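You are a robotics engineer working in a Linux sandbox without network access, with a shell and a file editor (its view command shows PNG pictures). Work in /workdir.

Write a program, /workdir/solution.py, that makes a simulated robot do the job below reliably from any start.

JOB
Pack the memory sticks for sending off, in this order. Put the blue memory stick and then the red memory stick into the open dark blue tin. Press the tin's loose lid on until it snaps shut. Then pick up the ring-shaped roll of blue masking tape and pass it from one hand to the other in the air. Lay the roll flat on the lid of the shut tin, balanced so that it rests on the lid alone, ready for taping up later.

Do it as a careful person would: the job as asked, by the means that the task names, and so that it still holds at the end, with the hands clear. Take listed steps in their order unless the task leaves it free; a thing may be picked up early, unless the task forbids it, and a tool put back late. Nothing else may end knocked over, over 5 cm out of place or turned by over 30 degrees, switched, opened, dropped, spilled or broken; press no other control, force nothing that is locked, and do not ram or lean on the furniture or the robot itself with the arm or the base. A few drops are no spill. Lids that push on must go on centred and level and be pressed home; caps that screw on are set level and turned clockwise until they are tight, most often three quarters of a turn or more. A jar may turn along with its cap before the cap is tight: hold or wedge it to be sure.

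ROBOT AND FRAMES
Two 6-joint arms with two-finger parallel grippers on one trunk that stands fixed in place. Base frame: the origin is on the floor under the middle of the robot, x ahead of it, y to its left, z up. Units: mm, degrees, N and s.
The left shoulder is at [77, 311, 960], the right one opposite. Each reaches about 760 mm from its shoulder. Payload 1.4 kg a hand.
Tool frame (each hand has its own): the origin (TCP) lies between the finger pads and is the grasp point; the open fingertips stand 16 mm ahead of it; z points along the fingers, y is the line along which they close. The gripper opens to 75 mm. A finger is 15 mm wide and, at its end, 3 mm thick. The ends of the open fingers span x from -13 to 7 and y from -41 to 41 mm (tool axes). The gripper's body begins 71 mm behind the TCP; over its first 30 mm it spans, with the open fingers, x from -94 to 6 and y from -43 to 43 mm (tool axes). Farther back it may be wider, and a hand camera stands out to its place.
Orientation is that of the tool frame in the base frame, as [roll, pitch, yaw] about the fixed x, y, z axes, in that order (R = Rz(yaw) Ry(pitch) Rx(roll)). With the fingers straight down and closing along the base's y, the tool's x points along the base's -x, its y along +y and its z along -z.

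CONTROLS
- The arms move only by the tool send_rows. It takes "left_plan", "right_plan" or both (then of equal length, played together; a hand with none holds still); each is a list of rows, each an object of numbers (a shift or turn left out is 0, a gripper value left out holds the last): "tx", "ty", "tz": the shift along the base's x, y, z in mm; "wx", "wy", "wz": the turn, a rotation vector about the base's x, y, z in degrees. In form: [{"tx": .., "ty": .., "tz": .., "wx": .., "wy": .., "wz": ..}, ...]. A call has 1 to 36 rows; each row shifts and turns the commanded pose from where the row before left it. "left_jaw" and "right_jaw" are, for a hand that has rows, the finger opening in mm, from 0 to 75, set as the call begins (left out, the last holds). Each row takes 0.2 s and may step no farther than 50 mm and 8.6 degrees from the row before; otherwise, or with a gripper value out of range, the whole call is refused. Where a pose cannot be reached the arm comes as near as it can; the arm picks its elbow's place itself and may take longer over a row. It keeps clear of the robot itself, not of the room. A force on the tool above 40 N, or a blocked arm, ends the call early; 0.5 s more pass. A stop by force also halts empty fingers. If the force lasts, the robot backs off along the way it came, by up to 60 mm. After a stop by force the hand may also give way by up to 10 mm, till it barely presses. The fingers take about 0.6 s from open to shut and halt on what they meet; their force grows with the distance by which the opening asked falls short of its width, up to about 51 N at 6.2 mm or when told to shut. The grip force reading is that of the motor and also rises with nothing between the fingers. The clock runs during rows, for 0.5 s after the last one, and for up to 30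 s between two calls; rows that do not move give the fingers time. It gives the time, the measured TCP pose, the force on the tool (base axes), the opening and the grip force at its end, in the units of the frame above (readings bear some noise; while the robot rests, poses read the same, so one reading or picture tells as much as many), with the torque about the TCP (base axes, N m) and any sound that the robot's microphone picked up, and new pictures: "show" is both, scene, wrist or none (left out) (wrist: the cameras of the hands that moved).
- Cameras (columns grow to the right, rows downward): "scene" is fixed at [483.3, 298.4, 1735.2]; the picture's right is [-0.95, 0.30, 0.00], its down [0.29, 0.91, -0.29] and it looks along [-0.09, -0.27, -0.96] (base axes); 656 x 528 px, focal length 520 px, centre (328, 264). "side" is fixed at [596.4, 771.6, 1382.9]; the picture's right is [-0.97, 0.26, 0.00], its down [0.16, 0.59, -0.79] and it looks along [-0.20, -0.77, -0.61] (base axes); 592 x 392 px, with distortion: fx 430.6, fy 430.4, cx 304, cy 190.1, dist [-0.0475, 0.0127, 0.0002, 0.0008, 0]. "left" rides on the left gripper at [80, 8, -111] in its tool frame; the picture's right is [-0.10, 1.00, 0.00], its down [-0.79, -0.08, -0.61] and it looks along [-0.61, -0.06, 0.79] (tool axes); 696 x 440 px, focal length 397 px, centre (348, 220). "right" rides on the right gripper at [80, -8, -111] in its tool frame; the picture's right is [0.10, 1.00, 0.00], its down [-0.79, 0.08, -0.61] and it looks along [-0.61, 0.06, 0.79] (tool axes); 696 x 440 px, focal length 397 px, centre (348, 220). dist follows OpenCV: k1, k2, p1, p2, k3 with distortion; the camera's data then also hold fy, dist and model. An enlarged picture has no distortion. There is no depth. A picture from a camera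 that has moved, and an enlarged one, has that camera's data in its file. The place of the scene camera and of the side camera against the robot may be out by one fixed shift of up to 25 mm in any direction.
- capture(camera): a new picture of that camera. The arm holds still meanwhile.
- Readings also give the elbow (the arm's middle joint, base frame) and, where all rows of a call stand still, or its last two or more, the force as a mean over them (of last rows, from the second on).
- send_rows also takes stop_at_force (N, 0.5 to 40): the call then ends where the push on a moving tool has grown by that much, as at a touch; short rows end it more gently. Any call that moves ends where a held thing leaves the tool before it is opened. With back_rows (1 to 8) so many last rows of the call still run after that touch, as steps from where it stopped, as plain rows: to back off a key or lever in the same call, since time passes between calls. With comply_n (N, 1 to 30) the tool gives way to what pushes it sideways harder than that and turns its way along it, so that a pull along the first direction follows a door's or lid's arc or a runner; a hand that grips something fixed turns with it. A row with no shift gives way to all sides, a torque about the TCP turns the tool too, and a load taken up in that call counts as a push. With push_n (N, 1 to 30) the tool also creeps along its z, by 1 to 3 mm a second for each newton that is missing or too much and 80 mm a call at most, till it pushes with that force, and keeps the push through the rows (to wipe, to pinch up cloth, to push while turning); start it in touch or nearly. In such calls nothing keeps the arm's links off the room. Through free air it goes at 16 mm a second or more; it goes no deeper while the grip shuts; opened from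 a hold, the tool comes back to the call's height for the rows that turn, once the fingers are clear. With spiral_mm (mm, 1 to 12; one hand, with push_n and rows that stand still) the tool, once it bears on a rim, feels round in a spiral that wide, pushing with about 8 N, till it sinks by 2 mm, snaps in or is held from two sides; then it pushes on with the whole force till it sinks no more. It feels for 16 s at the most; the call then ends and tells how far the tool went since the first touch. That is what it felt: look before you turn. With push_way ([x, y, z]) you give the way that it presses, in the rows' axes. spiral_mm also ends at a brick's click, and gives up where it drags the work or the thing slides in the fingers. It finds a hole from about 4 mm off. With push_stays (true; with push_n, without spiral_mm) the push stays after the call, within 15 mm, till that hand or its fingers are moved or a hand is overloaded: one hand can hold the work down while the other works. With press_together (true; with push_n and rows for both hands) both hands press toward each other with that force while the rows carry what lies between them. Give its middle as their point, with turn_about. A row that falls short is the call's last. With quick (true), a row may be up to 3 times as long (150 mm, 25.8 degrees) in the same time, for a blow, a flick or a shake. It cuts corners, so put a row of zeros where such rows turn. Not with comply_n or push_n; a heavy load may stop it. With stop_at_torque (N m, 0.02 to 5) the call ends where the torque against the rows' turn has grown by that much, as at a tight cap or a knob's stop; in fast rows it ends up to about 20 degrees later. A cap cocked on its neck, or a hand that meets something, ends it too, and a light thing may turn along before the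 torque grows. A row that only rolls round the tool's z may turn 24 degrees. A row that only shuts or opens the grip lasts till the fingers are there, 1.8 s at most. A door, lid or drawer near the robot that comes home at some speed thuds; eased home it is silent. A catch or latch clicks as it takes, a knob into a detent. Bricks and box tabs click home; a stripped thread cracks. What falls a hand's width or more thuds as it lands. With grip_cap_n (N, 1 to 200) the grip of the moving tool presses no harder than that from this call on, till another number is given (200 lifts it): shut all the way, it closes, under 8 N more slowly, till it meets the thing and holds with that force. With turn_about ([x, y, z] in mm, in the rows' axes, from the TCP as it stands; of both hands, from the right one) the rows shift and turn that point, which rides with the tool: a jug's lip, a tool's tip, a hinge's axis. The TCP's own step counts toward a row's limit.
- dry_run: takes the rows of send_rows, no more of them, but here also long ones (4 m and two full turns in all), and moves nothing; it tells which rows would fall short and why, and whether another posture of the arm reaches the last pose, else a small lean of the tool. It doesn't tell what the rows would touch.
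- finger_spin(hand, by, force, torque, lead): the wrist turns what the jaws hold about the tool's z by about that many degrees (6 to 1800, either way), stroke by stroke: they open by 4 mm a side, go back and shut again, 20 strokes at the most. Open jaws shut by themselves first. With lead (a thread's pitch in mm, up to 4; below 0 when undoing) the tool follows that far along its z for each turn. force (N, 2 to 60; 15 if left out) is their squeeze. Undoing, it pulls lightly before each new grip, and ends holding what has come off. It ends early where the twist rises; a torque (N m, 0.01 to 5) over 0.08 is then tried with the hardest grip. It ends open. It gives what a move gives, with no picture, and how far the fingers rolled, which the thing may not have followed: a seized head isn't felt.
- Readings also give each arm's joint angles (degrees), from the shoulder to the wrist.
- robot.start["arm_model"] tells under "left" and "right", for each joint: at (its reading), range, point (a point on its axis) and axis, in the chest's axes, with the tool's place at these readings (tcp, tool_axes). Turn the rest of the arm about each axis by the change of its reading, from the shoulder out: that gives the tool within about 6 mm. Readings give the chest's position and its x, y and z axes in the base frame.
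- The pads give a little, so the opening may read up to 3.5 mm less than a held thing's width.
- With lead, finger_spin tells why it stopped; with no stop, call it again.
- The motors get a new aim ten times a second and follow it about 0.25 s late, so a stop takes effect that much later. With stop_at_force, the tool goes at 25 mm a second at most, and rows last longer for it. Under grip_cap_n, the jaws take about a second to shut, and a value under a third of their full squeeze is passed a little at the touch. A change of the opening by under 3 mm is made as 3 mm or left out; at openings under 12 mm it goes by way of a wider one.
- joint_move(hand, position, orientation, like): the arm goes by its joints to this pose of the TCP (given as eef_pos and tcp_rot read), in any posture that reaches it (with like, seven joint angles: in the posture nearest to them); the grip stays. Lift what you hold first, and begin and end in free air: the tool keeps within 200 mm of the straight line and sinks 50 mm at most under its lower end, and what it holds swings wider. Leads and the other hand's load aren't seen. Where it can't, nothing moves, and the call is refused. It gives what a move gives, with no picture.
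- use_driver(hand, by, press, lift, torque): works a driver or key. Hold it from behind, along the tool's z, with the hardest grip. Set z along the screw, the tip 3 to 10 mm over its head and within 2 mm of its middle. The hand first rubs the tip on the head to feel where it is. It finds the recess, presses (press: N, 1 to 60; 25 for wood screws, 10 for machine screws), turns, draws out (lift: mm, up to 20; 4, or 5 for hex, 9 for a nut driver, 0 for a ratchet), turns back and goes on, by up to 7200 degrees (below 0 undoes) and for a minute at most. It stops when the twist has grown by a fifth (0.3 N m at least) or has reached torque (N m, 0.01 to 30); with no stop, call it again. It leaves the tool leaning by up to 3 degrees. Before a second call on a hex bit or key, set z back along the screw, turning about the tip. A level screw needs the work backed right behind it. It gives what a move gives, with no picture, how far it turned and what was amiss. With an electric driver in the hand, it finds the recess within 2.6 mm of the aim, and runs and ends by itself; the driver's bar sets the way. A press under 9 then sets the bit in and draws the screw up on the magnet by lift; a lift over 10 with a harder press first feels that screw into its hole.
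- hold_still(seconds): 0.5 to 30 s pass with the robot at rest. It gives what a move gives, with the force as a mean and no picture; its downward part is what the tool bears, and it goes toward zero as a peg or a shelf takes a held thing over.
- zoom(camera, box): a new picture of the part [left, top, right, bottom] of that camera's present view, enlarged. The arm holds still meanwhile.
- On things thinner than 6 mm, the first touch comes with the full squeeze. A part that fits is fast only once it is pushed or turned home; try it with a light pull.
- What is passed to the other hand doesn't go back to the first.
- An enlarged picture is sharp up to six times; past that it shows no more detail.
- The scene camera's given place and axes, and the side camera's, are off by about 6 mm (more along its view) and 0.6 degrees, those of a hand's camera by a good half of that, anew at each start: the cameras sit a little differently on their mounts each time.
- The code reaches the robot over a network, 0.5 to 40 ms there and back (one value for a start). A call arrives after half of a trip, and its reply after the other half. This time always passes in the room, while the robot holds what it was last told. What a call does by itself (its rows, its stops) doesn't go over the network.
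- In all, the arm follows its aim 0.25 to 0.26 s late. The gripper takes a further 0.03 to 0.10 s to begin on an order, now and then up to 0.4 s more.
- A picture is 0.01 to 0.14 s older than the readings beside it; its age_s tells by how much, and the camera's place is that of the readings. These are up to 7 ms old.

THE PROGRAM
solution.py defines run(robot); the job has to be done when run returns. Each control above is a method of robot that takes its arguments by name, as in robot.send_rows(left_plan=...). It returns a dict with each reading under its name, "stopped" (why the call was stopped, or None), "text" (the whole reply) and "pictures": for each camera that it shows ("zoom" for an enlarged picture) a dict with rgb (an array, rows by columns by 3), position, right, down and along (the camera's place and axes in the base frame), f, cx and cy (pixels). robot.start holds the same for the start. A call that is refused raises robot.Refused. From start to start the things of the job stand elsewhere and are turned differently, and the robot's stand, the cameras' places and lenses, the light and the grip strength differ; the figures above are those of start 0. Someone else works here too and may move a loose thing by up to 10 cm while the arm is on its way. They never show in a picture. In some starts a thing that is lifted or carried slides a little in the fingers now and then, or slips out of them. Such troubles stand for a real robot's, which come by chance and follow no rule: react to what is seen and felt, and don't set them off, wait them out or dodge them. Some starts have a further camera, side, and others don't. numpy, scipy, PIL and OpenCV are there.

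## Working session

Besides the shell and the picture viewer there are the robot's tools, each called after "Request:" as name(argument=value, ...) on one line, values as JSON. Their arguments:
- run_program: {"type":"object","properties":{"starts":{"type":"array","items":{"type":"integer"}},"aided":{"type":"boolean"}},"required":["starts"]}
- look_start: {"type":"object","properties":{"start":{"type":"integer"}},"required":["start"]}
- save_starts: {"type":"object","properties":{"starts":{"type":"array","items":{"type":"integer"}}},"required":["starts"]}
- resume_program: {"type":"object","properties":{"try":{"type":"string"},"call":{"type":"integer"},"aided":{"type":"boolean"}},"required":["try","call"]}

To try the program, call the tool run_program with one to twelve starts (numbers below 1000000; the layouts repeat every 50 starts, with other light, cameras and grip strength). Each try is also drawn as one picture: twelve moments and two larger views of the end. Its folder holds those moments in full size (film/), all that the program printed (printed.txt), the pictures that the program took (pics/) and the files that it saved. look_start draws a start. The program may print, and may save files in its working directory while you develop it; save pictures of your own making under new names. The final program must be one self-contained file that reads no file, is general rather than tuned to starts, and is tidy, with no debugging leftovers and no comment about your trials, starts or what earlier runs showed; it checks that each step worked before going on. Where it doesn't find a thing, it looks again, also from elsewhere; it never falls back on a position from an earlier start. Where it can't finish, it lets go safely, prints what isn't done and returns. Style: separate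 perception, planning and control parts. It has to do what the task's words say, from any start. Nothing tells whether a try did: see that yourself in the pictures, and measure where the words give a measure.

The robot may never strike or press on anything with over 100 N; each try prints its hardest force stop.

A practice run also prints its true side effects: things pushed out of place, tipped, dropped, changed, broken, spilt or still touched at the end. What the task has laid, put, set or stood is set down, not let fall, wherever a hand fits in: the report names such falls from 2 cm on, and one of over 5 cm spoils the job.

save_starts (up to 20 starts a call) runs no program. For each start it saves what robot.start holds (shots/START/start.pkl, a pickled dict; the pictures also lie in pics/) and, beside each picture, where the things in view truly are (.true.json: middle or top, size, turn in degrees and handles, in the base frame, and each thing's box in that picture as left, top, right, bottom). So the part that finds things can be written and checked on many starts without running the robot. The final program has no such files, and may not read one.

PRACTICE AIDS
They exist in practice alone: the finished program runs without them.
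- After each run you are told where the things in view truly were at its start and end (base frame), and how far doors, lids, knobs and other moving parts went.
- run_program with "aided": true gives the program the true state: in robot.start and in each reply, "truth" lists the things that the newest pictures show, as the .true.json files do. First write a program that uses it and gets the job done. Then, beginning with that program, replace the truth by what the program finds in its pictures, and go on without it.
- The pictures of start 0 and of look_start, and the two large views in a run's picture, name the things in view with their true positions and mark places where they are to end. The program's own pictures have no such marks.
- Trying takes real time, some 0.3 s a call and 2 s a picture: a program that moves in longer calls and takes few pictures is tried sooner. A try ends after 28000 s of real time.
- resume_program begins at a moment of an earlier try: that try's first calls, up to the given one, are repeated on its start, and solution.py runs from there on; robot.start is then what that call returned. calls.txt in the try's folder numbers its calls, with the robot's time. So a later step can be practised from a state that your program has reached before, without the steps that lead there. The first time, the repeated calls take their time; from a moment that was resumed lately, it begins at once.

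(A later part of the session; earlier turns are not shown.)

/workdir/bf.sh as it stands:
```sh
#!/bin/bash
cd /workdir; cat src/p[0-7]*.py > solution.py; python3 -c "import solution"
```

```bash
cd /workdir; sed -n 1,400p runs/042_start82338/out.txt | cut -c1-200 | head -220
```

```text
  find 3 scene roll [539.4 205.2 749.6] yaw 0.2 tilt 0.0 desk
  find 4 scene lid [ 523.  -176.3  749.9] yaw 0.1 tilt 0.1 desk
  find 5 scene tin [556.7 -57.5 750. ] yaw 118.2 tilt 0.0 desk
  find 6 scene blue stick [513.   99.8 750. ] yaw 89.8 tilt 0.0 desk
  find 7 scene red stick [ 523.2 -257.4  750. ] yaw 90.1 tilt 0.0 desk
    10 r tin@desk ok sh1.0 0.98/168 d13.7/3.8 [536.9 -55.8 751.9] yaw 118.0 tilt 0.0  ERR [-7.1  5.2  2.4] 0
PLAN #10 t=15 left tin -> desk [536.9 -55.8   0. ] yaw 138.0 tilt 0.0 pitch 36 open 75.0 merit 27 
    13 l tin@desk ok sh1.0 0.78/95 0.72/88 0.94/114 1.00/122 d16.2/3.9 [539.  -60.6 752.4] yaw 117.9 tilt 0.0  ERR [-5.   0.4  2.9] -0
     16 fingers NO
    16 l tin@desk ok sh1.0 0.97/155 d2.2/0.5 [538.9 -61.  752.2] yaw 118.0 tilt 0.0  ERR [-5.1 -0.   2.7] -0
  down 17 True [-2.2  1.1  0.3  0.3  0.5  0.1] F [-2.3, 2.1, 3.2] 
  jaw 18 left 0 -> 58.5 grip 17.6 F [1.3, -0.1, 1.7]
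    20 l tin@left ok sh0.9 0.61/75 0.60/74 0.22/37 0.33/48 0.20/32 0.09/12 0.24/35 0.59/73 0.59/73 0.25/26 0.56/65 0.59/73 0.59/73 0.61/75 0.30/32 0.21/26 0.59/73 0.12/13 0.59/73 0.32/32 0.59/73 0.28/
    23 l tin@left ok sh0.9 0.80/97 0.80/97 0.66/80 0.80/97 0.33/39 0.54/66 0.30/33 0.80/97 0.80/98 0.80/98 0.40/47 0.80/98 0.80/98 0.30/38 0.27/31 0.51/65 0.80/98 0.16/17 0.80/98 0.38/36 0.80/98 0.30/
  down 24 True [-0.8 -0.5 -0.1  0.1 -0.1  0.1] F [-4.0, 2.7, 2.1] 
  jaw 25 left 75.0 -> 74.6 grip 0.1 F [0.0, -0.4, 1.7]
PLAN #26 t=52 right blue stick -> tin [  0. -12.   4.] yaw 0.0 tilt 0.0 pitch 36 open 72 merit 26 
     30 fingers NO
    30 r blue stick@desk ok sh1.0 0.95/63 0.95/63 0.94/62 0.94/62 0.90/64 0.94/62 0.94/62 0.94/62 0.80/60 0.91/64 0.92/60 0.09/7 0.31/23 0.92/61 0.31/22 0.54/40 0.92/61 d13.9/2.7 [498.5 115.6 752.1] y
PLAN #30 t=68 left blue stick -> desk [498.5  95.6   0. ] yaw 87.6 tilt 0.0 pitch 17 open 40 merit 23 
    33 l blue stick@desk ok sh1.0 0.61/45 0.62/46 1.00/73 d15.8/1.3 [495.3 108.1 751.7] yaw 88.3 tilt 0.1  ERR [-4.7 10.1  1.7] -2
    36 l blue stick@desk ok sh0.8 0.79/56 0.83/59 0.85/60 0.82/58 0.85/60 0.83/59 0.83/59 0.84/59 0.85/60 0.80/57 0.85/60 d3.6/2.2 [496.4 104.5 751.5] yaw 88.8 tilt 0.1  ERR [-3.6  6.5  1.5] -1
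    39 l blue stick@desk ok sh0.9 0.85/64 0.87/66 0.88/67 0.59/39 0.87/66 0.86/65 0.38/29 0.87/66 0.88/67 0.84/65 0.61/46 d0.7/0.3 [496.7 104.  751.4] yaw 88.9 tilt 0.0  ERR [-3.3  6.   1.4] -1
  down 40 True [ 1.7 -2.3 -1.1 -0.4 -0.3 -0.2] F [-7.2, 3.8, 2.7] 
  jaw 41 left 0 -> 17.4 grip 15.9 F [-1.9, 1.3, 2.8]
    43 l blue stick@left ok sh0.5 1.00/53 d0.7/0.8 [-3.4  0.1 20.5] yaw -0.3 tilt 16.4  ERR [-2.8  5.5  1.7] -1
    46 l blue stick@left ok sh0.6 1.00/52 d0.5/0.3 [-3.7  0.  20.9] yaw -0.3 tilt 16.1  ERR [-3.3  4.4  1.2] -1
  down 47 True [ 0.5  0.6  0.7 -0.  -0.3  0.2] F [-6.0, 2.5, 1.5] 
  jaw 48 left 25 -> 25.5 grip 0.0 F [-3.3, 1.1, 0.9]
PLAN #49 t=136 right blue stick -> tin [  0. -12.   4.] yaw 0.0 tilt 0.0 pitch 36 open 72 merit 26 
     53 fingers NO
    53 r blue stick@desk ok sh1.0 0.96/66 d3.4/1.7 [497.9  96.2 751.4] yaw 86.4 tilt 0.0  ERR [-4.1  6.2  1.4] -3
    56 r blue stick@desk ok sh1.0 0.93/92 0.58/46 0.96/99 d11.5/1.0 [493.   85.2 751.4] yaw 87.0 tilt 0.0  ERR [-9.  -4.8  1.4] -2
    59 r blue stick@desk ok sh1.0 1.00/99 d0.6/0.9 [493.1  84.6 751.5] yaw 87.7 tilt 0.0  ERR [-8.9 -5.4  1.5] -1
  down 60 True [-0.9  1.3  0.2  0.1 -0.1  0.1] F [-4.8, -4.9, 0.6] 
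  jaw 61 right 0 -> 55.1 grip 16.4 F [-3.9, -4.1, 1.2]
    63 r blue stick@right ok sh0.9 0.96/87 d1.9/1.8 [ 6.3 -0.1 16.2] yaw 89.1 tilt 37.2  ERR [-6.1 -7.5  2.5] 0
    65 r blue stick@right ok sh0.9 1.00/91 d0.4/0.2 [ 6.1 -0.1 16.6] yaw 89.1 tilt 37.4  ERR [-8.  -6.8  3.1] 1
    65 r tin@desk ok sh1.0 0.94/166 0.94/166 0.94/166 0.94/166 0.51/90 0.94/166 0.44/77 0.93/165 0.93/165 0.94/166 0.45/78 0.68/119 0.50/87 0.68/121 0.65/113 0.49/86 0.93/165 d5.0/1.4 [537.2 -57.8 752
    68 r blue stick@right ok sh0.9 0.99/90 d0.3/0.1 [ 6.  -0.1 16.8] yaw 89.0 tilt 37.5  ERR [-7.6 -2.4  0.9] 1
    68 r tin@desk ok sh0.9 0.61/90 0.61/90 0.55/80 0.55/80 0.72/107 0.65/95 0.54/78 0.65/96 0.53/79 0.66/97 0.56/81 d9.3/1.5 [532.5 -64.5 752. ] yaw 139.3 tilt 0.1  ERR [-10.5  -9.4   2.5] 1
    71 r blue stick@right ok sh0.9 0.99/90 d0.1/0.1 [ 6.  -0.1 16.9] yaw 89.1 tilt 37.4  ERR [-8.5 -2.  -2.1] 2
    71 r tin@desk ok sh0.9 0.76/112 0.48/68 0.52/73 0.37/52 0.67/99 0.49/69 0.51/72 0.46/65 0.52/77 0.68/100 0.75/110 d0.6/0.3 [532.7 -64.3 752.1] yaw 139.3 tilt 0.1  ERR [-10.3  -9.3   2.6] 1
  down 73 True [ 1.1  1.6  3.1  0.1 -0.1  0.1] F [-1.2, 0.1, 1.0] 
  jaw 74 right 63 -> 63.2 grip 0.1 F [-3.3, -1.4, 0.8]
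FINISH 75 blue stick
    77 r tin@desk ok sh1.0 1.00/154 d7.6/1.9 [532.2 -63.3 752.6] yaw 138.1 tilt 0.1  ERR [-10.8  -8.3   3.1] 0
    77 r blue stick@tin ok sh1.0 0.92/65 0.92/65 0.92/65 0.92/65 0.90/64 0.92/65 0.92/65 0.92/65 0.94/67 0.92/65 0.92/65 d4.2/0.7 [-0.5 -5.7  4. ] yaw 2.0 tilt 0.1  ERR [-10.7  -8.5   2.5] 0
PLAN #77 t=188 right blue stick -> desk [556.3   0.5   0. ] yaw 140.1 tilt 0.0 pitch 30 open 72 merit 21 
    79 r blue stick@tin ok sh1.0 0.96/72 d2.3/0.4 [-0.5 -5.7  4. ] yaw 2.0 tilt 0.1  ERR [-10.8  -8.5   2.4] 0
    82 r blue stick@tin ok sh1.0 0.78/75 0.75/72 0.75/71 0.76/73 0.75/71 0.75/71 0.75/72 0.75/71 0.76/73 0.75/71 0.75/71 d3.1/0.4 [-0.5 -5.7  4. ] yaw 2.0 tilt 0.1  ERR [-10.7  -8.3   1.8] 0
  down 83 True [ 0.6  0.4  0.2 -0.1 -0.1 -0.3] F [-5.6, -2.1, 1.5] 
  jaw 84 right 0 -> 55.1 grip 16.2 F [-2.8, -1.2, 2.1]
    86 r blue stick@right ok sh0.9 1.00/92 d1.1/1.4 [ 4.7 -0.  17.8] yaw 89.8 tilt 31.3  ERR [-10.1  -8.8   3.2] 1
    89 r blue stick@right ok sh0.9 1.00/92 d0.2/0.1 [ 4.6  0.  18. ] yaw 89.8 tilt 31.3  ERR [-9.4 -6.8  1.8] 1
  down 90 True [ 1.3  0.3  1.1 -0.2  0.1  0. ] F [-5.8, -3.9, 0.5] 
  jaw 91 right 63 -> 63.2 grip 0.1 F [-6.6, -4.3, 0.8]
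PLAN #92 t=240 right blue stick -> tin [  0. -12.   4.] yaw 0.0 tilt 0.0 pitch 30 open 72 merit 27 
    94 r blue stick@desk ok sh1.0 0.97/75 d2.1/0.8 [555.6   0.4 751.9] yaw 140.1 tilt 0.0  ERR [-9.4 -7.6  1.9] 0
    97 r blue stick@desk ok sh1.0 0.73/64 0.72/63 0.74/64 0.74/64 0.52/33 0.74/64 0.66/64 0.74/64 0.52/33 0.74/64 0.74/64 d1.4/0.3 [555.4   0.6 752. ] yaw 140.0 tilt 0.0  ERR [-9.6 -7.4  2. ] 0
  down 98 True [ 0.9  0.8 -0.  -0.1 -0.2  0.1] F [-6.0, -4.6, 1.8] 
  jaw 99 right 0 -> 55.1 grip 16.4 F [-4.1, -4.7, 2.9]
    101 r blue stick@right ok sh0.9 1.00/94 d0.5/1.3 [ 7.2  0.  15.6] yaw 90.7 tilt 31.5  ERR [-8.4 -8.8  3.6] -0
    103 r blue stick@right ok sh0.9 0.99/94 d0.1/0.3 [ 7.3  0.  15.6] yaw 90.7 tilt 31.7  ERR [-9.1 -8.9  2.6] -0
    103 r tin@desk ok sh0.9 0.91/132 0.92/133 0.92/133 0.92/133 0.92/133 0.89/129 0.92/133 0.44/62 0.89/129 0.87/126 0.89/129 0.64/91 0.91/132 0.61/86 0.19/26 0.41/62 0.39/55 d5.4/0.5 [532.7 -63.8 752
    106 r blue stick@right ok sh0.9 0.99/93 d0.1/0.4 [ 7.3  0.  15.5] yaw 90.5 tilt 32.1  ERR [-13.4  -6.4   1.2] 1
    106 r tin@desk ok sh0.7 0.81/107 0.71/93 0.70/93 0.35/46 0.79/106 0.75/98 0.72/95 0.70/92 0.56/75 0.77/103 0.41/52 d2.4/0.6 [532.6 -63.5 752.1] yaw 138.4 tilt 0.0  ERR [-13.4  -7.5   2.6] 0
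  down 108 True [ 0.5  0.5  0.5 -0.1 -0.2 -0.1] F [-4.6, -2.2, 5.0] 
  jaw 109 right 63 -> 63.2 grip 0.0 F [1.8, -0.6, 2.0]
FINISH 110 blue stick
    112 r tin@desk ok sh1.0 1.00/154 d3.7/1.0 [532.4 -63.4 751.8] yaw 138.1 tilt 0.0  ERR [-12.6 -11.4   2.3] 1
    112 r blue stick@tin ok sh0.8 0.96/48 d1.6/0.1 [ 1.1 11.6  4. ] yaw 0.3 tilt 0.0  ERR [-12.2 -10.3   1.8] 0
PLAN #112 t=270 right red stick -> tin [  0. -12.   4.] yaw 0.0 tilt 0.0 pitch 30 open 72 merit 27 
     114 fingers NO
    114 r red stick@desk ok sh1.0 0.07/5 0.12/9 1.00/78 d17.1/0.8 [ 493.3 -273.1  752. ] yaw 90.3 tilt 0.0  ERR [-16.7 -11.1   2. ] 0
PLAN #114 t=273 right red stick -> tin [  0. -12.   4.] yaw 0.0 tilt 0.0 pitch 30 open 72 merit 27 
     116 fingers NO
    116 r red stick@desk ok sh1.0 1.00/74 d0.5/0.2 [ 493.5 -273.3  752.1] yaw 90.3 tilt 0.0  ERR [-16.5 -11.3   2.1] 0
    119 r red stick@desk ok sh1.0 1.00/96 d4.3/0.5 [ 495.4 -272.1  750.8] yaw 90.2 tilt 0.0  ERR [-14.6 -10.1   0.8] 0
    122 r red stick@desk ok sh1.0 1.00/97 d0.3/0.2 [ 495.8 -272.   750.9] yaw 90.2 tilt 0.0  ERR [-14.2 -10.    0.9] 0
  down 123 True [ 3.8  0.6  0.1  0.2 -0.8 -0. ] F [-0.1, 0.1, 4.6] 
  jaw 124 right 0 -> 55.1 grip 16.8 F [-1.9, -0.6, 3.3]
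    126 r red stick@right ok sh0.9 1.00/92 d1.9/1.4 [ 4.9  0.  17.2] yaw 89.7 tilt 31.4  ERR [-14.  -10.    1.5] 1
    128 r red stick@right ok sh0.9 1.00/92 d0.8/0.7 [ 4.5  0.  17.9] yaw 89.8 tilt 30.8  ERR [-9.9 -7.3  1.4] 1
    128 r tin@desk ok sh0.9 0.91/128 0.90/126 0.90/127 0.91/127 0.90/127 0.90/127 0.91/127 0.90/127 0.72/102 0.90/127 0.49/68 0.57/81 0.23/41 0.90/127 0.23/40 0.45/67 0.52/73 d4.1/0.8 [532.8 -62.9 750
    128 r blue stick@tin ok sh0.7 0.98/46 d0.3/0.3 [ 1.4 11.7  4. ] yaw 0.0 tilt 0.0  ERR [-12.1  -9.7   0.9] -0
    131 r red stick@right ok sh0.9 1.00/92 d0.1/0.2 [ 4.5  0.  17.8] yaw 89.7 tilt 30.7  ERR [-11.  -10.5   0.6] 2
    131 r tin@desk ok sh0.9 0.65/91 0.93/130 0.89/127 0.90/128 0.47/67 0.93/132 0.56/78 0.90/128 0.92/130 0.87/124 0.59/82 d1.2/0.6 [533.1 -62.7 750.9] yaw 137.8 tilt 0.0  ERR [-11.9 -10.7   1.4] 1
    134 r red stick@right ok sh0.9 1.00/92 d0.1/0.1 [ 4.6  0.  17.8] yaw 89.7 tilt 30.6  ERR [-11.1  -9.7   0.7] 2
    134 r tin@desk ok sh0.9 0.92/129 0.96/134 0.93/131 d0.8/0.2 [533.2 -62.7 750.9] yaw 137.8 tilt 0.0  ERR [-11.8 -10.7   1.4] 1
  down 136 True [-0.8  0.6  0.6  0.2  0.2  0.2] F [0.7, 0.0, 2.4] 
  jaw 137 right 63 -> 63.2 grip 0.0 F [-3.5, -1.4, 2.2]
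FINISH 138 red stick
    140 r tin@desk ok sh1.0 0.98/153 d1.3/0.2 [533.2 -62.7 750.8] yaw 137.8 tilt 0.0  ERR [-12.8  -9.7   1.3] 1
    140 r red stick@tin ok sh1.0 0.58/41 0.58/41 0.62/44 0.56/40 0.58/41 0.19/14 0.54/38 0.56/40 0.56/40 0.23/17 0.56/39 d0.8/0.8 [ -1.  -12.7   4. ] yaw -0.3 tilt 0.0  ERR [5.4 7.1 0.9] -0
PLAN #140 t=308 right lid -> tin [ 0.  0. 18.] yaw 180.0 tilt 0.0 pitch 24 open 75.0 merit 25 
    142 r lid@desk ok sh1.0 0.31/53 0.57/98 1.00/172 d15.7/0.9 [ 496.7 -190.7  751.2] yaw 0.1 tilt 0.0  ERR [-13.3 -10.7   1.7] 0
PLAN #142 t=311 right lid -> tin [ 0.  0. 18.] yaw 180.0 tilt 0.0 pitch 24 open 75.0 merit 24 
    144 r lid@desk ok sh1.0 1.00/172 d0.7/0.2 [ 496.9 -190.4  751.3] yaw 0.1 tilt 0.1  ERR [-13.1 -10.4   1.8] 0
    147 r lid@desk ok sh1.0 1.00/172 d2.0/0.8 [ 497.3 -189.6  751. ] yaw -0.1 tilt 0.1  ERR [-12.7  -9.6   1.5] -0
  down 148 True [ 3.4  1.2  0.6  0.1 -0.4 -0.1] F [-5.9, -2.5, 3.7] 
  jaw 149 right 0 -> 59.8 grip 32.3 F [-5.0, -1.8, 2.6]
    151 r lid@right ok sh0.8 1.00/172 d3.0/0.1 [ 3.  -0.1 17.8] yaw 179.9 tilt 24.4  ERR [-11.9 -10.7   2.4] -0
    153 r lid@right ok sh0.9 1.00/172 d0.0/0.0 [ 3.  -0.1 17.8] yaw 179.9 tilt 24.4  ERR [-11.   -8.3   1.6] -0
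    153 r tin@desk ok sh0.8 0.88/96 0.90/99 0.67/73 0.62/69 0.67/73 0.89/98 0.48/55 0.89/98 0.89/98 0.89/98 0.90/99 0.38/65 0.39/41 0.43/71 0.61/64 0.72/76 0.65/90 d0.6/0.8 [533.6 -62.2 751.3] yaw 137
    156 r lid@right ok sh0.9 1.00/172 d0.0/0.0 [ 3.  -0.1 17.8] yaw 179.9 tilt 24.4  ERR [-11.   -9.2   1.7] 0
    156 r tin@desk ok sh0.5 1.00/77 d1.4/0.3 [533.8 -62.  751.3] yaw 137.3 tilt 0.0  ERR [-12.2  -9.    1.8] 0
    159 r lid@right ok sh0.9 1.00/172 d0.0/0.0 [ 3.  -0.1 17.8] yaw 179.9 tilt 24.4  ERR [-10.4  -9.1   1.7] 0
  down 160 True [ 2.3  2.1  1.4  0.1 -0.3  0.1] F [-10.0, -8.4, 2.4] [-4. -3. 11.]
    161 r lid@right ok sh0.9 1.00/172 d0.0/0.0 [ 3.  -0.1 17.8] yaw 179.9 tilt 24.4  ERR [-10.4  -8.5   1.1] 0
  push 162 1 [528.7 -61.5 785.8] F [6.5, 3.4, 3.3] ([546.0, -53.0, 758.0], 750.0) ([542.0, -56.0, 769.0], 767.0)
    166 r lid@right ok sh0.9 0.80/137 0.80/138 0.99/171 d0.0/0.1 [ 3.  -0.1 17.8] yaw 179.9 tilt 24.5  ERR [-10.9  -8.6   1.3] -0
    166 r tin@desk ok sh0.5 1.00/78 d0.7/0.3 [534.5 -61.6 751.3] yaw 137.2 tilt 0.0  ERR [-11.5  -8.6   1.8] 0
    169 r lid@right ok sh0.9 1.00/172 d0.0/0.0 [ 3.  -0.1 17.8] yaw 179.9 tilt 24.5  ERR [-10.1  -8.8   1.6] 0
  down 170 True [-0.6 -0.2 -0.6  0.  -0.  -0.1] F [-5.0, -5.0, 1.0] [ 0.  0. 12.]
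    171 r lid@right ok sh0.9 1.00/172 d0.0/0.0 [ 3.  -0.1 17.8] yaw 179.9 tilt 24.5  ERR [-9.4 -7.5  1.9] 0
  push 172 1 [533.  -58.4 787.3] F [-4.0, -2.3, 1.2] ([546.0, -53.0, 758.0], 750.0) ([545.0, -53.0, 770.0], 768.0)
    176 r lid@right ok sh0.9 1.00/172 d0.0/0.0 [ 3.  -0.1 17.8] yaw 179.9 tilt 24.5  ERR [-10.8  -8.4   1.9] 0
    176 r tin@desk ok sh0.5 1.00/77 d1.7/0.8 [534.2 -61.4 751.3] yaw 137.8 tilt 0.0  ERR [-9.8 -7.4  1.8] -0
    179 r lid@right ok sh0.9 1.00/172 d0.0/0.0 [ 3.  -0.1 17.8] yaw 179.9 tilt 24.5  ERR [-8.8 -7.7  1.7] -0
  down 180 True [-0.   0.3 -0.3 -0.   0.1 -0.1] F [-10.9, -8.7, 1.4] [ 0.  1. 12.]
    181 r lid@right ok sh0.9 1.00/172 d0.0/0.0 [ 3.  -0.1 17.8] yaw 179.9 tilt 24.5  ERR [-8.4 -7.9  1.7] -0
  push 182 6 [531.2 -58.1 785.3] F [5.0, 2.7, 7.9] ([543.0, -54.0, 758.0], 750.0) ([543.0, -53.0, 770.0], 768.0)
   # 183 heard: snap
  push 183 12 [530.5 -58.8 782.5] F [1.9, 1.6, 12.4] ([543.0, -54.0, 758.0], 750.0) ([543.0, -54.0, 769.0], 767.0)
  push 184 1 [531.7 -60.2 785.7] F [-5.7, -3.7, 1.8] ([543.0, -54.0, 758.0], 750.0) ([543.0, -54.0, 769.0], 767.0)
  jaw 185 right 75.0 -> 74.9 grip 0.1 F [-0.1, 0.7, 0.6]
PLAN #186 t=363 left roll -> None  pitch 5 open 46 merit 33 35
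     189 fingers NO
    189 l roll@desk ok sh0.9 0.99/288 d10.2/0.7 [521.3 205.3 751.3] yaw -0.6 tilt 0.0  ERR [-3.7  0.3  1.8] 0
    192 l roll@desk ok sh0.9 0.98/283 d2.4/0.3 [520.3 205.2 751.6] yaw -0.1 tilt 0.0  ERR [-4.7  0.2  2.1] 0
  down 193 True [ 0.4  0.5  3.8 -0.2 -0.2  0. ] F [-0.4, 0.5, 1.1] 
  jaw 194 left 0 -> 18.7 grip 32.1 F [0.9, 0.3, 1.6]
    196 l roll@left ok sh0.8 0.95/235 0.95/236 0.95/236 d1.8/0.5 [ -7.3 -45.7  19.2] yaw -179.5 tilt 4.8  ERR [-4.3  1.4  2.7] 0
  meeting [471.2  45.6 815.4] 16
    198 l roll@left ok sh0.7 0.94/232 0.94/234 0.94/234 0.94/233 0.95/236 0.84/209 0.92/228 0.94/233 0.95/236 0.84/209 0.92/228 0.95/236 0.92/230 0.93/231 0.93/232 0.95/236 0.94/233 0.95/236 0.94/235 
     201 fingers NO
    201 r roll@left ok sh0.8 0.94/197 0.93/195 0.93/195 0.92/193 0.93/195 0.92/193 0.92/195 0.93/195 0.92/193 0.93/195 0.91/192 0.93/195 0.94/198 0.94/198 0.69/140 0.86/180 0.93/195 0.96/201 d7.3/0.9 
     203 fingers NO
    203 r roll@left ok sh0.8 0.95/232 d2.5/0.1 [ -7.3 -45.7  19.2] yaw -179.3 tilt 4.7  ERR [-7.5 -3.6  2.6] 0
     205 fingers NO
    205 r roll@left ok sh0.8 0.96/235 d0.5/0.2 [ -7.3 -45.7  19.2] yaw -179.5 tilt 4.7  ERR [-7.4 -3.7  2.7] 0
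  jaw 207 right 0 -> 21.6 grip 32.1 F [-1.4, 0.5, 1.0]
  jaw 208 left 60 -> 60.1 grip 0.0 F [-4.1, 2.7, -0.4]
    212 r roll@right ok sh0.9 0.92/256 0.90/251 0.92/255 0.92/254 0.32/93 0.91/253 0.92/257 0.91/254 0.92/257 0.92/258 0.91/254 0.92/256 0.92/255 0.92/255 0.91/254 0.24/73 0.92/256 0.57/159 0.92/258 0
    214 r roll@right ok sh0.8 0.94/261 0.94/261 0.93/259 0.93/258 0.93/259 0.90/251 0.92/255 0.93/258 0.93/259 0.90/251 0.92/255 0.94/260 0.94/259 0.94/260 0.95/263 0.94/261 0.93/259 0.79/219 0.95/262
    214 r shut tin@desk ok sh1.0 0.60/149 0.60/150 0.96/236 d8.4/0.8 [533.3 -56.2 751.2] yaw -41.6 tilt 0.0  ERR [-9.7 -2.2  0.7] 0
    218 r roll@right ok sh0.8 0.95/262 0.94/262 0.94/259 0.93/259 0.39/111 0.75/208 0.91/251 0.93/259 0.39/111 0.75/208 0.91/251 0.93/260 0.93/260 0.93/260 0.38/104 0.18/55 0.93/261 0.13/35 0.93/261 0
    221 r roll@right ok sh0.8 0.94/259 0.90/249 0.90/249 0.92/257 0.37/104 0.66/186 0.92/256 0.92/257 0.37/104 0.66/186 0.92/256 0.94/260 0.93/258 0.90/249 0.45/121 0.11/34 0.91/252 0.06/17 0.93/257 0
    224 r roll@right ok sh0.8 0.95/263 0.92/256 0.92/256 0.93/259 0.36/99 0.72/201 0.94/261 0.93/259 0.36/99 0.72/201 0.94/261 0.93/259 0.92/254 0.93/257 0.40/107 0.24/74 0.92/255 0.37/100 0.92/254 0.
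  down 225 True [ 1.4  0.2  1.1  0.1 -0.3  0. ] F [-1.8, -0.9, 1.1] 
  jaw 226 right 46 -> 46.0 grip 0.1 F [-3.3, -0.8, 1.3]
FINISH 227 roll
    229 r roll@shut tin ok sh1.0 0.97/298 d0.6/0.3 [-0.9 -1.2 19.8] yaw 75.1 tilt 0.2  ERR [-10.1  -4.6   0.5] 0
    229 r shut tin@desk ok sh0.2 0.84/81 0.83/80 0.82/79 0.87/83 0.71/70 0.34/24 0.82/79 0.73/72 0.59/30 0.76/74 0.22/19 0.71/65 0.55/64 d1.8/0.3 [533.  -57.  751.1] yaw -41.7 tilt 0.0  ERR [-10.   -3
    229 r roll@shut tin ok sh1.0 0.98/298 d0.0/0.1 [-1.1  0.5 19.8] yaw 75.1 tilt 0.1  ERR [-9.5 -3.9  0.4] 0
END calls 230 clock 451.1 real 651
```

```bash
cd /workdir; ./bf.sh; awk 'length>120{print FILENAME": "FNR}' solution.py; python3 -m pyflakes solution.py 2>&1 | head; cat src/p0_head.py src/p1_shapes.py
```

```text
python3.13: No module named pyflakes
"""Pack two memory sticks into a tin, press its lid on and lay a roll of tape on the lid.

Units: mm, degrees, N.  Poses are 4 x 4 matrices in the base frame unless named otherwise.
Parts: geometry, perception, planning, control, and the job itself.
"""
import functools
import itertools
from dataclasses import dataclass, replace

import cv2
import numpy as np
from scipy.spatial.transform import Rotation

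HANDS = ("left", "right")


class StepFailed(Exception):
    """A step did not work; the text says why."""


# ======================================================================================
# Geometry
# ======================================================================================

def turn(vector):
    """Rotation matrix of a rotation vector."""
    return cv2.Rodrigues(np.radians(np.asarray(vector, float)))[0]


def turn_vector(matrix):
    axis = np.array([matrix[2, 1] - matrix[1, 2], matrix[0, 2] - matrix[2, 0], matrix[1, 0] - matrix[0, 1]]) / 2
    sine, cosine = np.linalg.norm(axis), (np.trace(matrix) - 1) / 2
    if cosine < -0.9:
        return Rotation.from_matrix(matrix).as_rotvec(degrees=True)
    return axis * np.degrees(np.arctan2(sine, cosine)) / max(sine, 1e-12)


def pose(position=(0, 0, 0), rotation=None):
    result = np.eye(4)
    result[:3, 3] = position
    if rotation is not None:
        result[:3, :3] = rotation
    return result


def flat_pose(x, y, z, yaw):
    return pose((x, y, z), turn((0, 0, yaw)))


def inverse(frame):
    return pose(-frame[:3, :3].T @ frame[:3, 3], frame[:3, :3].T)


def carry(frame, points):
    return np.asarray(points, float) @ frame[:3, :3].T + frame[:3, 3]


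def nudged(frame, change):
    """The frame shifted by change[:3] and turned about its own origin by change[3:]."""
    return pose(frame[:3, 3] + change[:3], turn(change[3:]) @ frame[:3, :3])


def shifted(frame, shift):
    return pose(frame[:3, 3] + shift, frame[:3, :3])


def raised(frame, height):
    return shifted(frame, (0, 0, height))


def difference(goal, frame):
    """The change that nudges frame onto goal."""
    return np.r_[goal[:3, 3] - frame[:3, 3], turn_vector(goal[:3, :3] @ frame[:3, :3].T)]


def yaw_of(frame):
    return np.degrees(np.arctan2(frame[1, 0], frame[0, 0]))


def tilt_of(frame):
    return np.degrees(np.arccos(min(1.0, abs(frame[2, 2]))))


def wrap(angle, period=360):
    return (angle + period / 2) % period - period / 2


def length(vector):
    return float(np.linalg.norm(vector))


def box(xs, ys, zs):
    return np.array(list(itertools.product(xs, ys, zs)), float)


def outside_by(x, y, size_x, size_y, radius):
    """Signed distance to a rounded rectangle."""
    dx, dy = np.abs(x) - size_x / 2 + radius, np.abs(y) - size_y / 2 + radius
    return np.hypot(np.maximum(dx, 0), np.maximum(dy, 0)) + np.minimum(np.maximum(dx, dy), 0) - radius


def rounded_loop(size_x, size_y, radius, z, spacing=2.0):
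    """Points and outward normals round a rounded rectangle (a circle if radius is half the size)."""
    points, normals = [], []
    half = np.array([size_x, size_y]) / 2 - radius
    corners = half * np.array([(1, 1), (-1, 1), (-1, -1), (1, -1)])
    for k, corner in enumerate(corners):
        count = max(2, round(radius * np.pi / 2 / spacing))
        for angle in np.pi / 2 * (k + (np.arange(count) + 0.5) / count):
            normals.append((np.cos(angle), np.sin(angle)))
            points.append(corner + radius * np.array(normals[-1]))
        side = np.round([np.cos(np.pi / 2 * (k + 1)), np.sin(np.pi / 2 * (k + 1))])
        edge = corners[(k + 1) % 4] - corner
        count = round(length(edge) / spacing)
        for part in (np.arange(count) + 0.5) / max(count, 1):
            normals.append(side)
            points.append(corner + radius * side + part * edge)
    column = np.ones((len(points), 1))
    return np.hstack([points, z * column]), np.hstack([normals, 0 * column])


def rounded_solid(size_x, size_y, radius, levels, spacing=2.0):
    """Surface points of an upright solid; levels are (inset, z)."""
    return np.vstack([rounded_loop(size_x - 2 * inset, size_y - 2 * inset,
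                                   max(radius - inset, 0.1), z, spacing)[0] for inset, z in levels])


class Kinematics:
    """Closed-form model of one arm, with its link sizes taken from the robot's own description."""

    MOVING = [0, 1, 3, 4, 5, 6]

    def __init__(self, model, chest):
        points = np.array(model["point"]) + chest
        axes = np.array(model["axis"])
        upper, fore = points[3] - points[1], points[4] - points[3]
        wrist = points[5] + axes[5] * ((points[4] - points[5]) @ axes[5])
        self.base = np.array([*points[0][:2], 0.0])
        self.sign = np.sign(axes[0][2])
        self.shoulder = np.array([length(points[1][:2] - points[0][:2]), 0, points[1][2]])
        self.links = length(upper), length(fore), length(wrist - points[4])
        self.crook = model["at"][3] - np.degrees(np.arccos(upper @ fore / length(upper) / length(fore)))
        self.wrist = np.array(model["tool_axes"]) @ (wrist - chest - model["tcp"])
        self.limits = np.array(model["range"])[self.MOVING]

    def forward(self, joints):
        heading = turn((0, 0, self.sign * joints[0]))
        pitch = joints[1] + joints[2] + joints[3]
        slopes = np.radians([joints[1], joints[1] + joints[2] - self.crook, pitch])
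        wrist = self.shoulder + [np.sin(slopes) @ self.links, 0, np.cos(slopes) @ self.links]
        rotation = (heading @ turn((0, pitch, 0)) @ turn((self.sign * (joints[4] - 90), 0, 0))
                    @ turn((0, 0, self.sign * joints[5])))
        return pose(self.base + heading @ wrist - rotation @ self.wrist, rotation)

    def joints_for(self, tool):
        """Joint angles for a tool pose, or None where it is too far away."""
        upper, fore, link = self.links
        wrist = carry(tool, self.wrist) - self.base
        heading = np.degrees(np.arctan2(wrist[1], wrist[0]))
        local = turn((0, 0, -heading)) @ tool[:3, :3]
        pitch = np.arctan2(local[0, 2], local[2, 2]) % (2 * np.pi)
        swing = np.degrees(np.arcsin(np.clip(-local[1, 2], -1, 1)))
        roll = np.degrees(np.arctan2(local[1, 0], local[1, 1]))
        out = np.hypot(wrist[0], wrist[1]) - self.shoulder[0] - link * np.sin(pitch)
        up = wrist[2] - self.shoulder[2] - link * np.cos(pitch)
        cosine = (out ** 2 + up ** 2 - upper ** 2 - fore ** 2) / (2 * upper * fore)
        if abs(cosine) > 1:
            return None
        bend = np.arccos(cosine)
        lift = np.degrees(np.arctan2(out, up) - np.arctan2(fore * np.sin(bend), upper + fore * cosine))
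        elbow = np.degrees(bend) + self.crook
        return np.array([self.sign * heading, lift, elbow, np.degrees(pitch) - lift - elbow,
                         90 + self.sign * swing, self.sign * roll])

    def room(self, joints):
        """Degrees left to the nearest joint limit or to a straight elbow."""
        return min((joints - self.limits[:, 0]).min(), (self.limits[:, 1] - joints).min(),
                   (joints[2] - self.crook - 6) / 2)

    def slack(self, tool):
        joints = self.joints_for(tool)
        return -99.0 if joints is None else self.room(joints)


# ======================================================================================
# Perception: what the things and the gripper look like
# ======================================================================================

NOMINAL_DESK_Z = 750.0      # first guess only: the hand cameras measure it
TIP = np.array([0.85, 0, 16])   # midway between the fingertips, in the tool frame
OPEN = 75.0


@dataclass
class Line:
    """A line on a thing that shows in pictures."""
    points: np.ndarray
    normals: np.ndarray
    kind: str               # "border" of the thing's colour, a "step" from dark to bright, or a bright "ridge"
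    facing: float = 0       # seen only where its normal faces to (or, below 0, from) the camera by this cosine
    spread: float = 0.15    # how well the model knows its place
    colour: str = ""        # inside a border, if not the thing's own


@dataclass
class Shape:
    """A thing, with its origin in the middle of its underside and x along its length."""
    size: tuple
    radius: float           # of its corners
    body: np.ndarray
    colour: str
    lines: tuple = ()
    outline: bool = True    # whether the silhouette of body is a dependable line
    period: int = 360       # it looks the same when turned by this; 0 if round
    wall: float = 0.0       # thickness of its wall if it is hollow
    pieces: tuple = ()      # convex parts, if one can look through it


def make_stick(colour):
    """The coloured body lies toward +x; the metal plug takes the other 12 mm."""
    body = rounded_solid(43.5, 17.6, 1.7, [(1, 0), (0, 1), (0, 6.9), (1, 7.9)]) + (6, 0, 0)
    return Shape((56, 18, 8), 2, body, colour)


def make_roll():
    points, normals = rounded_loop(82.3, 82.3, 41.15, 24.9, 3)
    section = box((41, 56.5), (0,), (0, 25))
    pieces = [np.vstack([section @ turn((0, 0, angle + step)) for step in (0, 15)]) for angle in range(0, 360, 15)]
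    return Shape((112, 112, 25), 56, rounded_solid(111.7, 111.7, 55.85, [(0, 0), (0, 24.8)], 3), "tape",
                 (Line(points, -normals, "border"),), period=0, wall=18, pieces=tuple(pieces))


def lid_print(z):
    """The white frame and the red band that are printed on the lid."""
    band, normals = rounded_loop(14.65, 48.0, 0.1, z)
    straight = np.abs(normals).max(1) == 1
    return (Line(*rounded_loop(72.85, 39.8, 2.5, z), "ridge", spread=0.03),
            Line(band[straight] - (32.55, 0, 0), normals[straight], "border", spread=0.2, colour="reddish"))


SHAPES = {
    "blue stick": make_stick("blue"),
    "red stick": make_stick("red"),
    "tin": Shape((94, 59, 17), 12, rounded_solid(94, 59, 12, [(1.5, 0), (0, 2), (0, 17)]), "dark",
                 (Line(*rounded_loop(93.1, 58.0, 12, 16.2), "border", facing=-0.03),
                  Line(*rounded_loop(87.7, 52.6, 11, 15.8), "step", facing=0.35, spread=0.8),
                  Line(*rounded_loop(88.8, 53.7, 9.8, 1.85), "step", facing=0.35, spread=0.4)),
                 outline=False, period=180, wall=3),
    "lid": Shape((96, 61, 3), 13, rounded_solid(96, 61, 13, [(0, 0), (0, 2), (1, 3)]), "dark",
                 lid_print(3), outline=False),
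    "shut tin": Shape((96, 61, 20), 13, rounded_solid(96, 61, 13, [(2.5, 0), (0, 17), (0, 19), (1, 20)]), "dark",
                      (*lid_print(20), Line(*rounded_loop(95.6, 60.6, 13, 19.2), "border", facing=-0.03, spread=0.3)),
                      outline=False),
    "roll": make_roll(),
}
STICKS = ("blue stick", "red stick")
TIN_FLOOR = 4.0
TIN_MOUTH = rounded_loop(88, 53, 9.5, 16.5)[0]


def tool_pose(tip, heading, pitch, swing=0.0):
    """The tool with its fingertips at tip, pointing down and by pitch along the heading, away from its camera."""
    rotation = turn((0, 0, heading)) @ turn((swing, 0, 0)) @ turn((0, 180 - pitch, 0))
    return pose(tip - rotation @ TIP, rotation)


def finger_end(side, opening):
    """Corners of the last 21 mm of a finger, in the tool frame."""
    corners = ((5.85, 16, 2.45), (6.65, 15, 2.45), (-4.95, 16, 2.45), (6.35, -5, 6.3), (-23.1, -5, 6.3))
    return np.array([(x, side * (opening / 2 + out), z) for x, z, thick in corners for out in (0, thick)])


def finger_root(side, opening):
    corners = ((6.4, -5, 6.3), (-23.1, -5, 6.3), (7, -45, 22), (-65, -45, 22), (7, -72, 24), (-94, -72, 24))
    return np.array([(x, side * (opening / 2 + out), z) for x, z, thick in corners for out in (0, thick)])


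def gripper_parts(opening):
    """Convex pieces of the gripper, in the tool frame."""
    fingers = [part(side, opening) for part in (finger_end, finger_root) for side in (-1, 1)]
    return fingers + [box((7, -94), (-50, 50), (-61, -90)), box((-10, -78), (-34, 34), (-90, -200))]


CAMERA_BOX = box((66, 102), (-22, 22), (-100, -134))


# ======================================================================================
# Perception: pictures
# ======================================================================================

# The colours that may meet at the border of a thing; one named twice stands against any other.
BORDERS = {"blue": [("blue", "blue"), ("not wood", "wood")], "red": [("red", "red"), ("not wood", "wood")],
           "tape": [("tape", "tape"), ("dark", "wood")], "dark": [("dark", "wood")], "black": [("black", "wood")],
           "reddish": [("reddish", "reddish")]}


def soft(value, width):
    """A smooth step from 0 to 1 as value passes 0."""
    return (0.5 + 0.5 * np.tanh(value / (2 * width))).astype(np.float32)


def without_holes(values):
    """A colour map with the gaps filled that lettering leaves in it."""
    outlines = cv2.findContours((values > 0.5).astype(np.uint8), cv2.RETR_EXTERNAL, cv2.CHAIN_APPROX_SIMPLE)[0]
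    return cv2.erode(cv2.drawContours(np.zeros_like(values), outlines, -1, 1.0, cv2.FILLED), np.ones((3, 3), np.uint8))


class Picture:
    """A camera picture with maps of the colours that matter, balanced against the desk's wood."""

    def __init__(self, data, wood=None):
        left, _, right = np.linalg.svd(np.c_[data["right"], data["down"], data["along"]])
        self.pose = pose(data["position"], left @ right)
        self.focal = np.array([data["f"], data.get("fy", data["f"])])
        self.centre = np.array([data["cx"], data["cy"]])
        self.distortion = data.get("dist")
        self.rgb = np.asarray(data["rgb"], np.float32)
        self.height, self.width = self.rgb.shape[:2]
        smooth = cv2.GaussianBlur(self.rgb, (0, 0), 0.8) + 4
        r, g, b = cv2.split(smooth)
        wooden = (r > 0.9 * g) & (r < 1.5 * g) & (g > 1.1 * b) & (g < 2.0 * b) & (r > 80)
        if wooden.mean() > 0.03:
            wood = np.median(smooth[wooden], axis=0)
        self.wood = np.array([210.0, 175.0, 115.0]) if wood is None else wood
        r, g, b = cv2.split(np.log(smooth / self.wood).astype(np.float32))
        light, redness = (r + g + b) / 3, r - g + 0.5 * np.clip(b - g, 0, 0.3)       # glare turns red to pink
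        self.maps = {
            "wood": soft(0.32 - (b - r), 0.05) * soft(0.25 - redness, 0.04) * soft(light + 1.6, 0.1)
            * soft(r - g + 0.2, 0.04) * soft(b - r + 0.7, 0.1),
            "blue": soft(b - r - 0.85, 0.1) * soft(b - g - 0.66 + 0.3 * np.clip(light + 0.8, -1, 0), 0.04),
            "tape": soft(b - r - 0.7, 0.08) * soft(b - g - 0.55, 0.03),
            "cool": soft(b - r - 0.85, 0.1),
            "red": soft(redness - 0.31, 0.05) * soft(r + 2.2, 0.1),
            "reddish": soft(redness - 0.14, 0.025) * soft(r + 2.2, 0.1),
            "dark": np.maximum(soft(b - r - 0.42, 0.05), soft(-1.6 - light, 0.15)),
            "black": soft(-0.7 - light, 0.1),
            "light": light,
        }
        self.maps["not wood"] = 1 - self.maps["wood"]
        for colour in ("blue", "red"):
            self.maps[colour] = np.maximum(self.maps[colour], without_holes(self.maps[colour]) - self.maps["wood"])

    def project(self, points):
        """Pixels of points given in the camera's frame."""
        flat = points[..., :2] / np.maximum(points[..., 2:], 1.0)
        if self.distortion is not None:
            square = np.minimum((flat ** 2).sum(-1, keepdims=True), 2.0)
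            flat = flat * (1 + self.distortion[0] * square + self.distortion[1] * square ** 2)
        return flat * self.focal + self.centre

    def cover(self, parts, margin):
        """Mask of what convex parts (camera frame) hide."""
        mask = np.zeros((self.height, self.width), np.uint8)
        for part in parts:
            if part[:, 2].min() > 5:
                cv2.fillConvexPoly(mask, cv2.convexHull(self.project(part).astype(np.int32)), 1)
        return cv2.dilate(mask, np.ones((2 * margin + 1,) * 2, np.uint8))

    def shows(self, pixels, hidden):
        inside = ((pixels > 4) & (pixels < (self.width - 4, self.height - 4))).all(1)
        columns, rows = np.where(inside[:, None], pixels, 0).astype(int).T
        return inside & (hidden[rows, columns] == 0)

    def silhouette(self, body, view, spacing=3.0):
        """Points of a convex body on its silhouette, with the outward directions in the picture."""
        pixels = self.project(carry(view, body))
        first = cv2.convexHull(pixels.astype(np.float32), returnPoints=False)[:, 0]
        second = np.roll(first, -1)
        edges = pixels[second] - pixels[first]
        sizes = np.linalg.norm(edges, axis=1) + 1e-9
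        way = np.r_[0, np.cumsum(sizes)]
        spacing = max(spacing, way[-1] / 250)
        places = np.arange(spacing / 2, way[-1], spacing)
        index = np.searchsorted(way, places) - 1
        part = ((places - way[index]) / sizes[index])[:, None]
        normals = np.c_[edges[:, 1], -edges[:, 0]] / sizes[:, None]
        normals *= np.sign((normals * (pixels[first] - pixels.mean(0))).sum())
        return body[first[index]] * (1 - part) + body[second[index]] * part, normals[index]

    def line_in_view(self, line, view):
        """The points of a line that can show, with the directions across it in the picture."""
        eye = inverse(view)[:3, 3]
        rays = eye - line.points
        facing = (rays * line.normals).sum(1) / np.linalg.norm(rays, axis=1)
        keep = facing / line.facing > 1 if line.facing else np.full(len(rays), eye[2] > line.points[0, 2])
        points, normals = line.points[keep], line.normals[keep]
        pixels = self.project(carry(view, points))
        along = self.project(carry(view, points + np.cross((0, 0, 1), normals))) - pixels
        across = np.c_[along[:, 1], -along[:, 0]] / (np.linalg.norm(along, axis=1)[:, None] + 1e-9)
        outward = self.project(carry(view, points + normals)) - pixels
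        return points, across * np.sign((across * outward).sum(1))[:, None]

    @staticmethod
    def _profiles(image, pixels, across, offsets, breadth):
        along = np.c_[-across[:, 1], across[:, 0]]
        total = 0
        for step in range(-breadth, breadth + 1):
            grid = pixels[:, None] + offsets[:, None] * across[:, None] + step * along[:, None] - 0.5
            total = total + cv2.remap(image, grid.astype(np.float32), None, cv2.INTER_LINEAR,
                                      borderMode=cv2.BORDER_REPLICATE)
        return total / (2 * breadth + 1)

    def seek(self, pixels, across, reach, kind, colour):
        """Where a line truly lies across each predicted pixel, and whether it was found there."""
        offsets = np.arange(-np.ceil(reach) - 4, np.ceil(reach) + 4.1, 0.5)
        values = self._profiles(self.rgb, pixels, across, offsets, 3 if kind == "step" else 1)
        if kind == "ridge":
            values = values[..., 1:].mean(2)
            strength = values[:, 8:-8] - np.maximum(values[:, 3:-13], values[:, 13:-3])
        elif kind == "step":
            strength = (values[:, 9:-7] - values[:, 7:-9]).sum(2) / np.sqrt(3)
        else:
            strength = np.linalg.norm(values[:, 9:-7] - values[:, 7:-9], axis=2)
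        merit = strength * np.exp(-0.5 * (offsets[8:-8] / (1.5 * reach)) ** 2)
        fitting = np.full_like(strength, kind != "border")
        for pair in BORDERS[colour] if kind == "border" else ():
            inner, outer = (self._profiles(self.maps[name], pixels, across, offsets, 1) for name in pair)
            fitting = np.maximum(fitting, inner[:, 2:-14] * (1 - outer if pair[0] == pair[1] else outer)[:, 14:-2])
        peaks = (strength[:, 1:-1] >= strength[:, :-2]) & (strength[:, 1:-1] > strength[:, 2:])
        best = (peaks * (merit * fitting)[:, 1:-1]).argmax(1) + 1
        rows = np.arange(len(best))
        before, top, after = (strength[rows, best + k] for k in (-1, 0, 1))
        fine = np.clip(0.5 * (before - after) / np.minimum(before - 2 * top + after, -1e-6), -1, 1)
        found = peaks[rows, best - 1] & (top > 3) & (fitting[rows, best] > 0.35)
        return pixels + (offsets[8:-8][best] + 0.5 * fine)[:, None] * across, found
```

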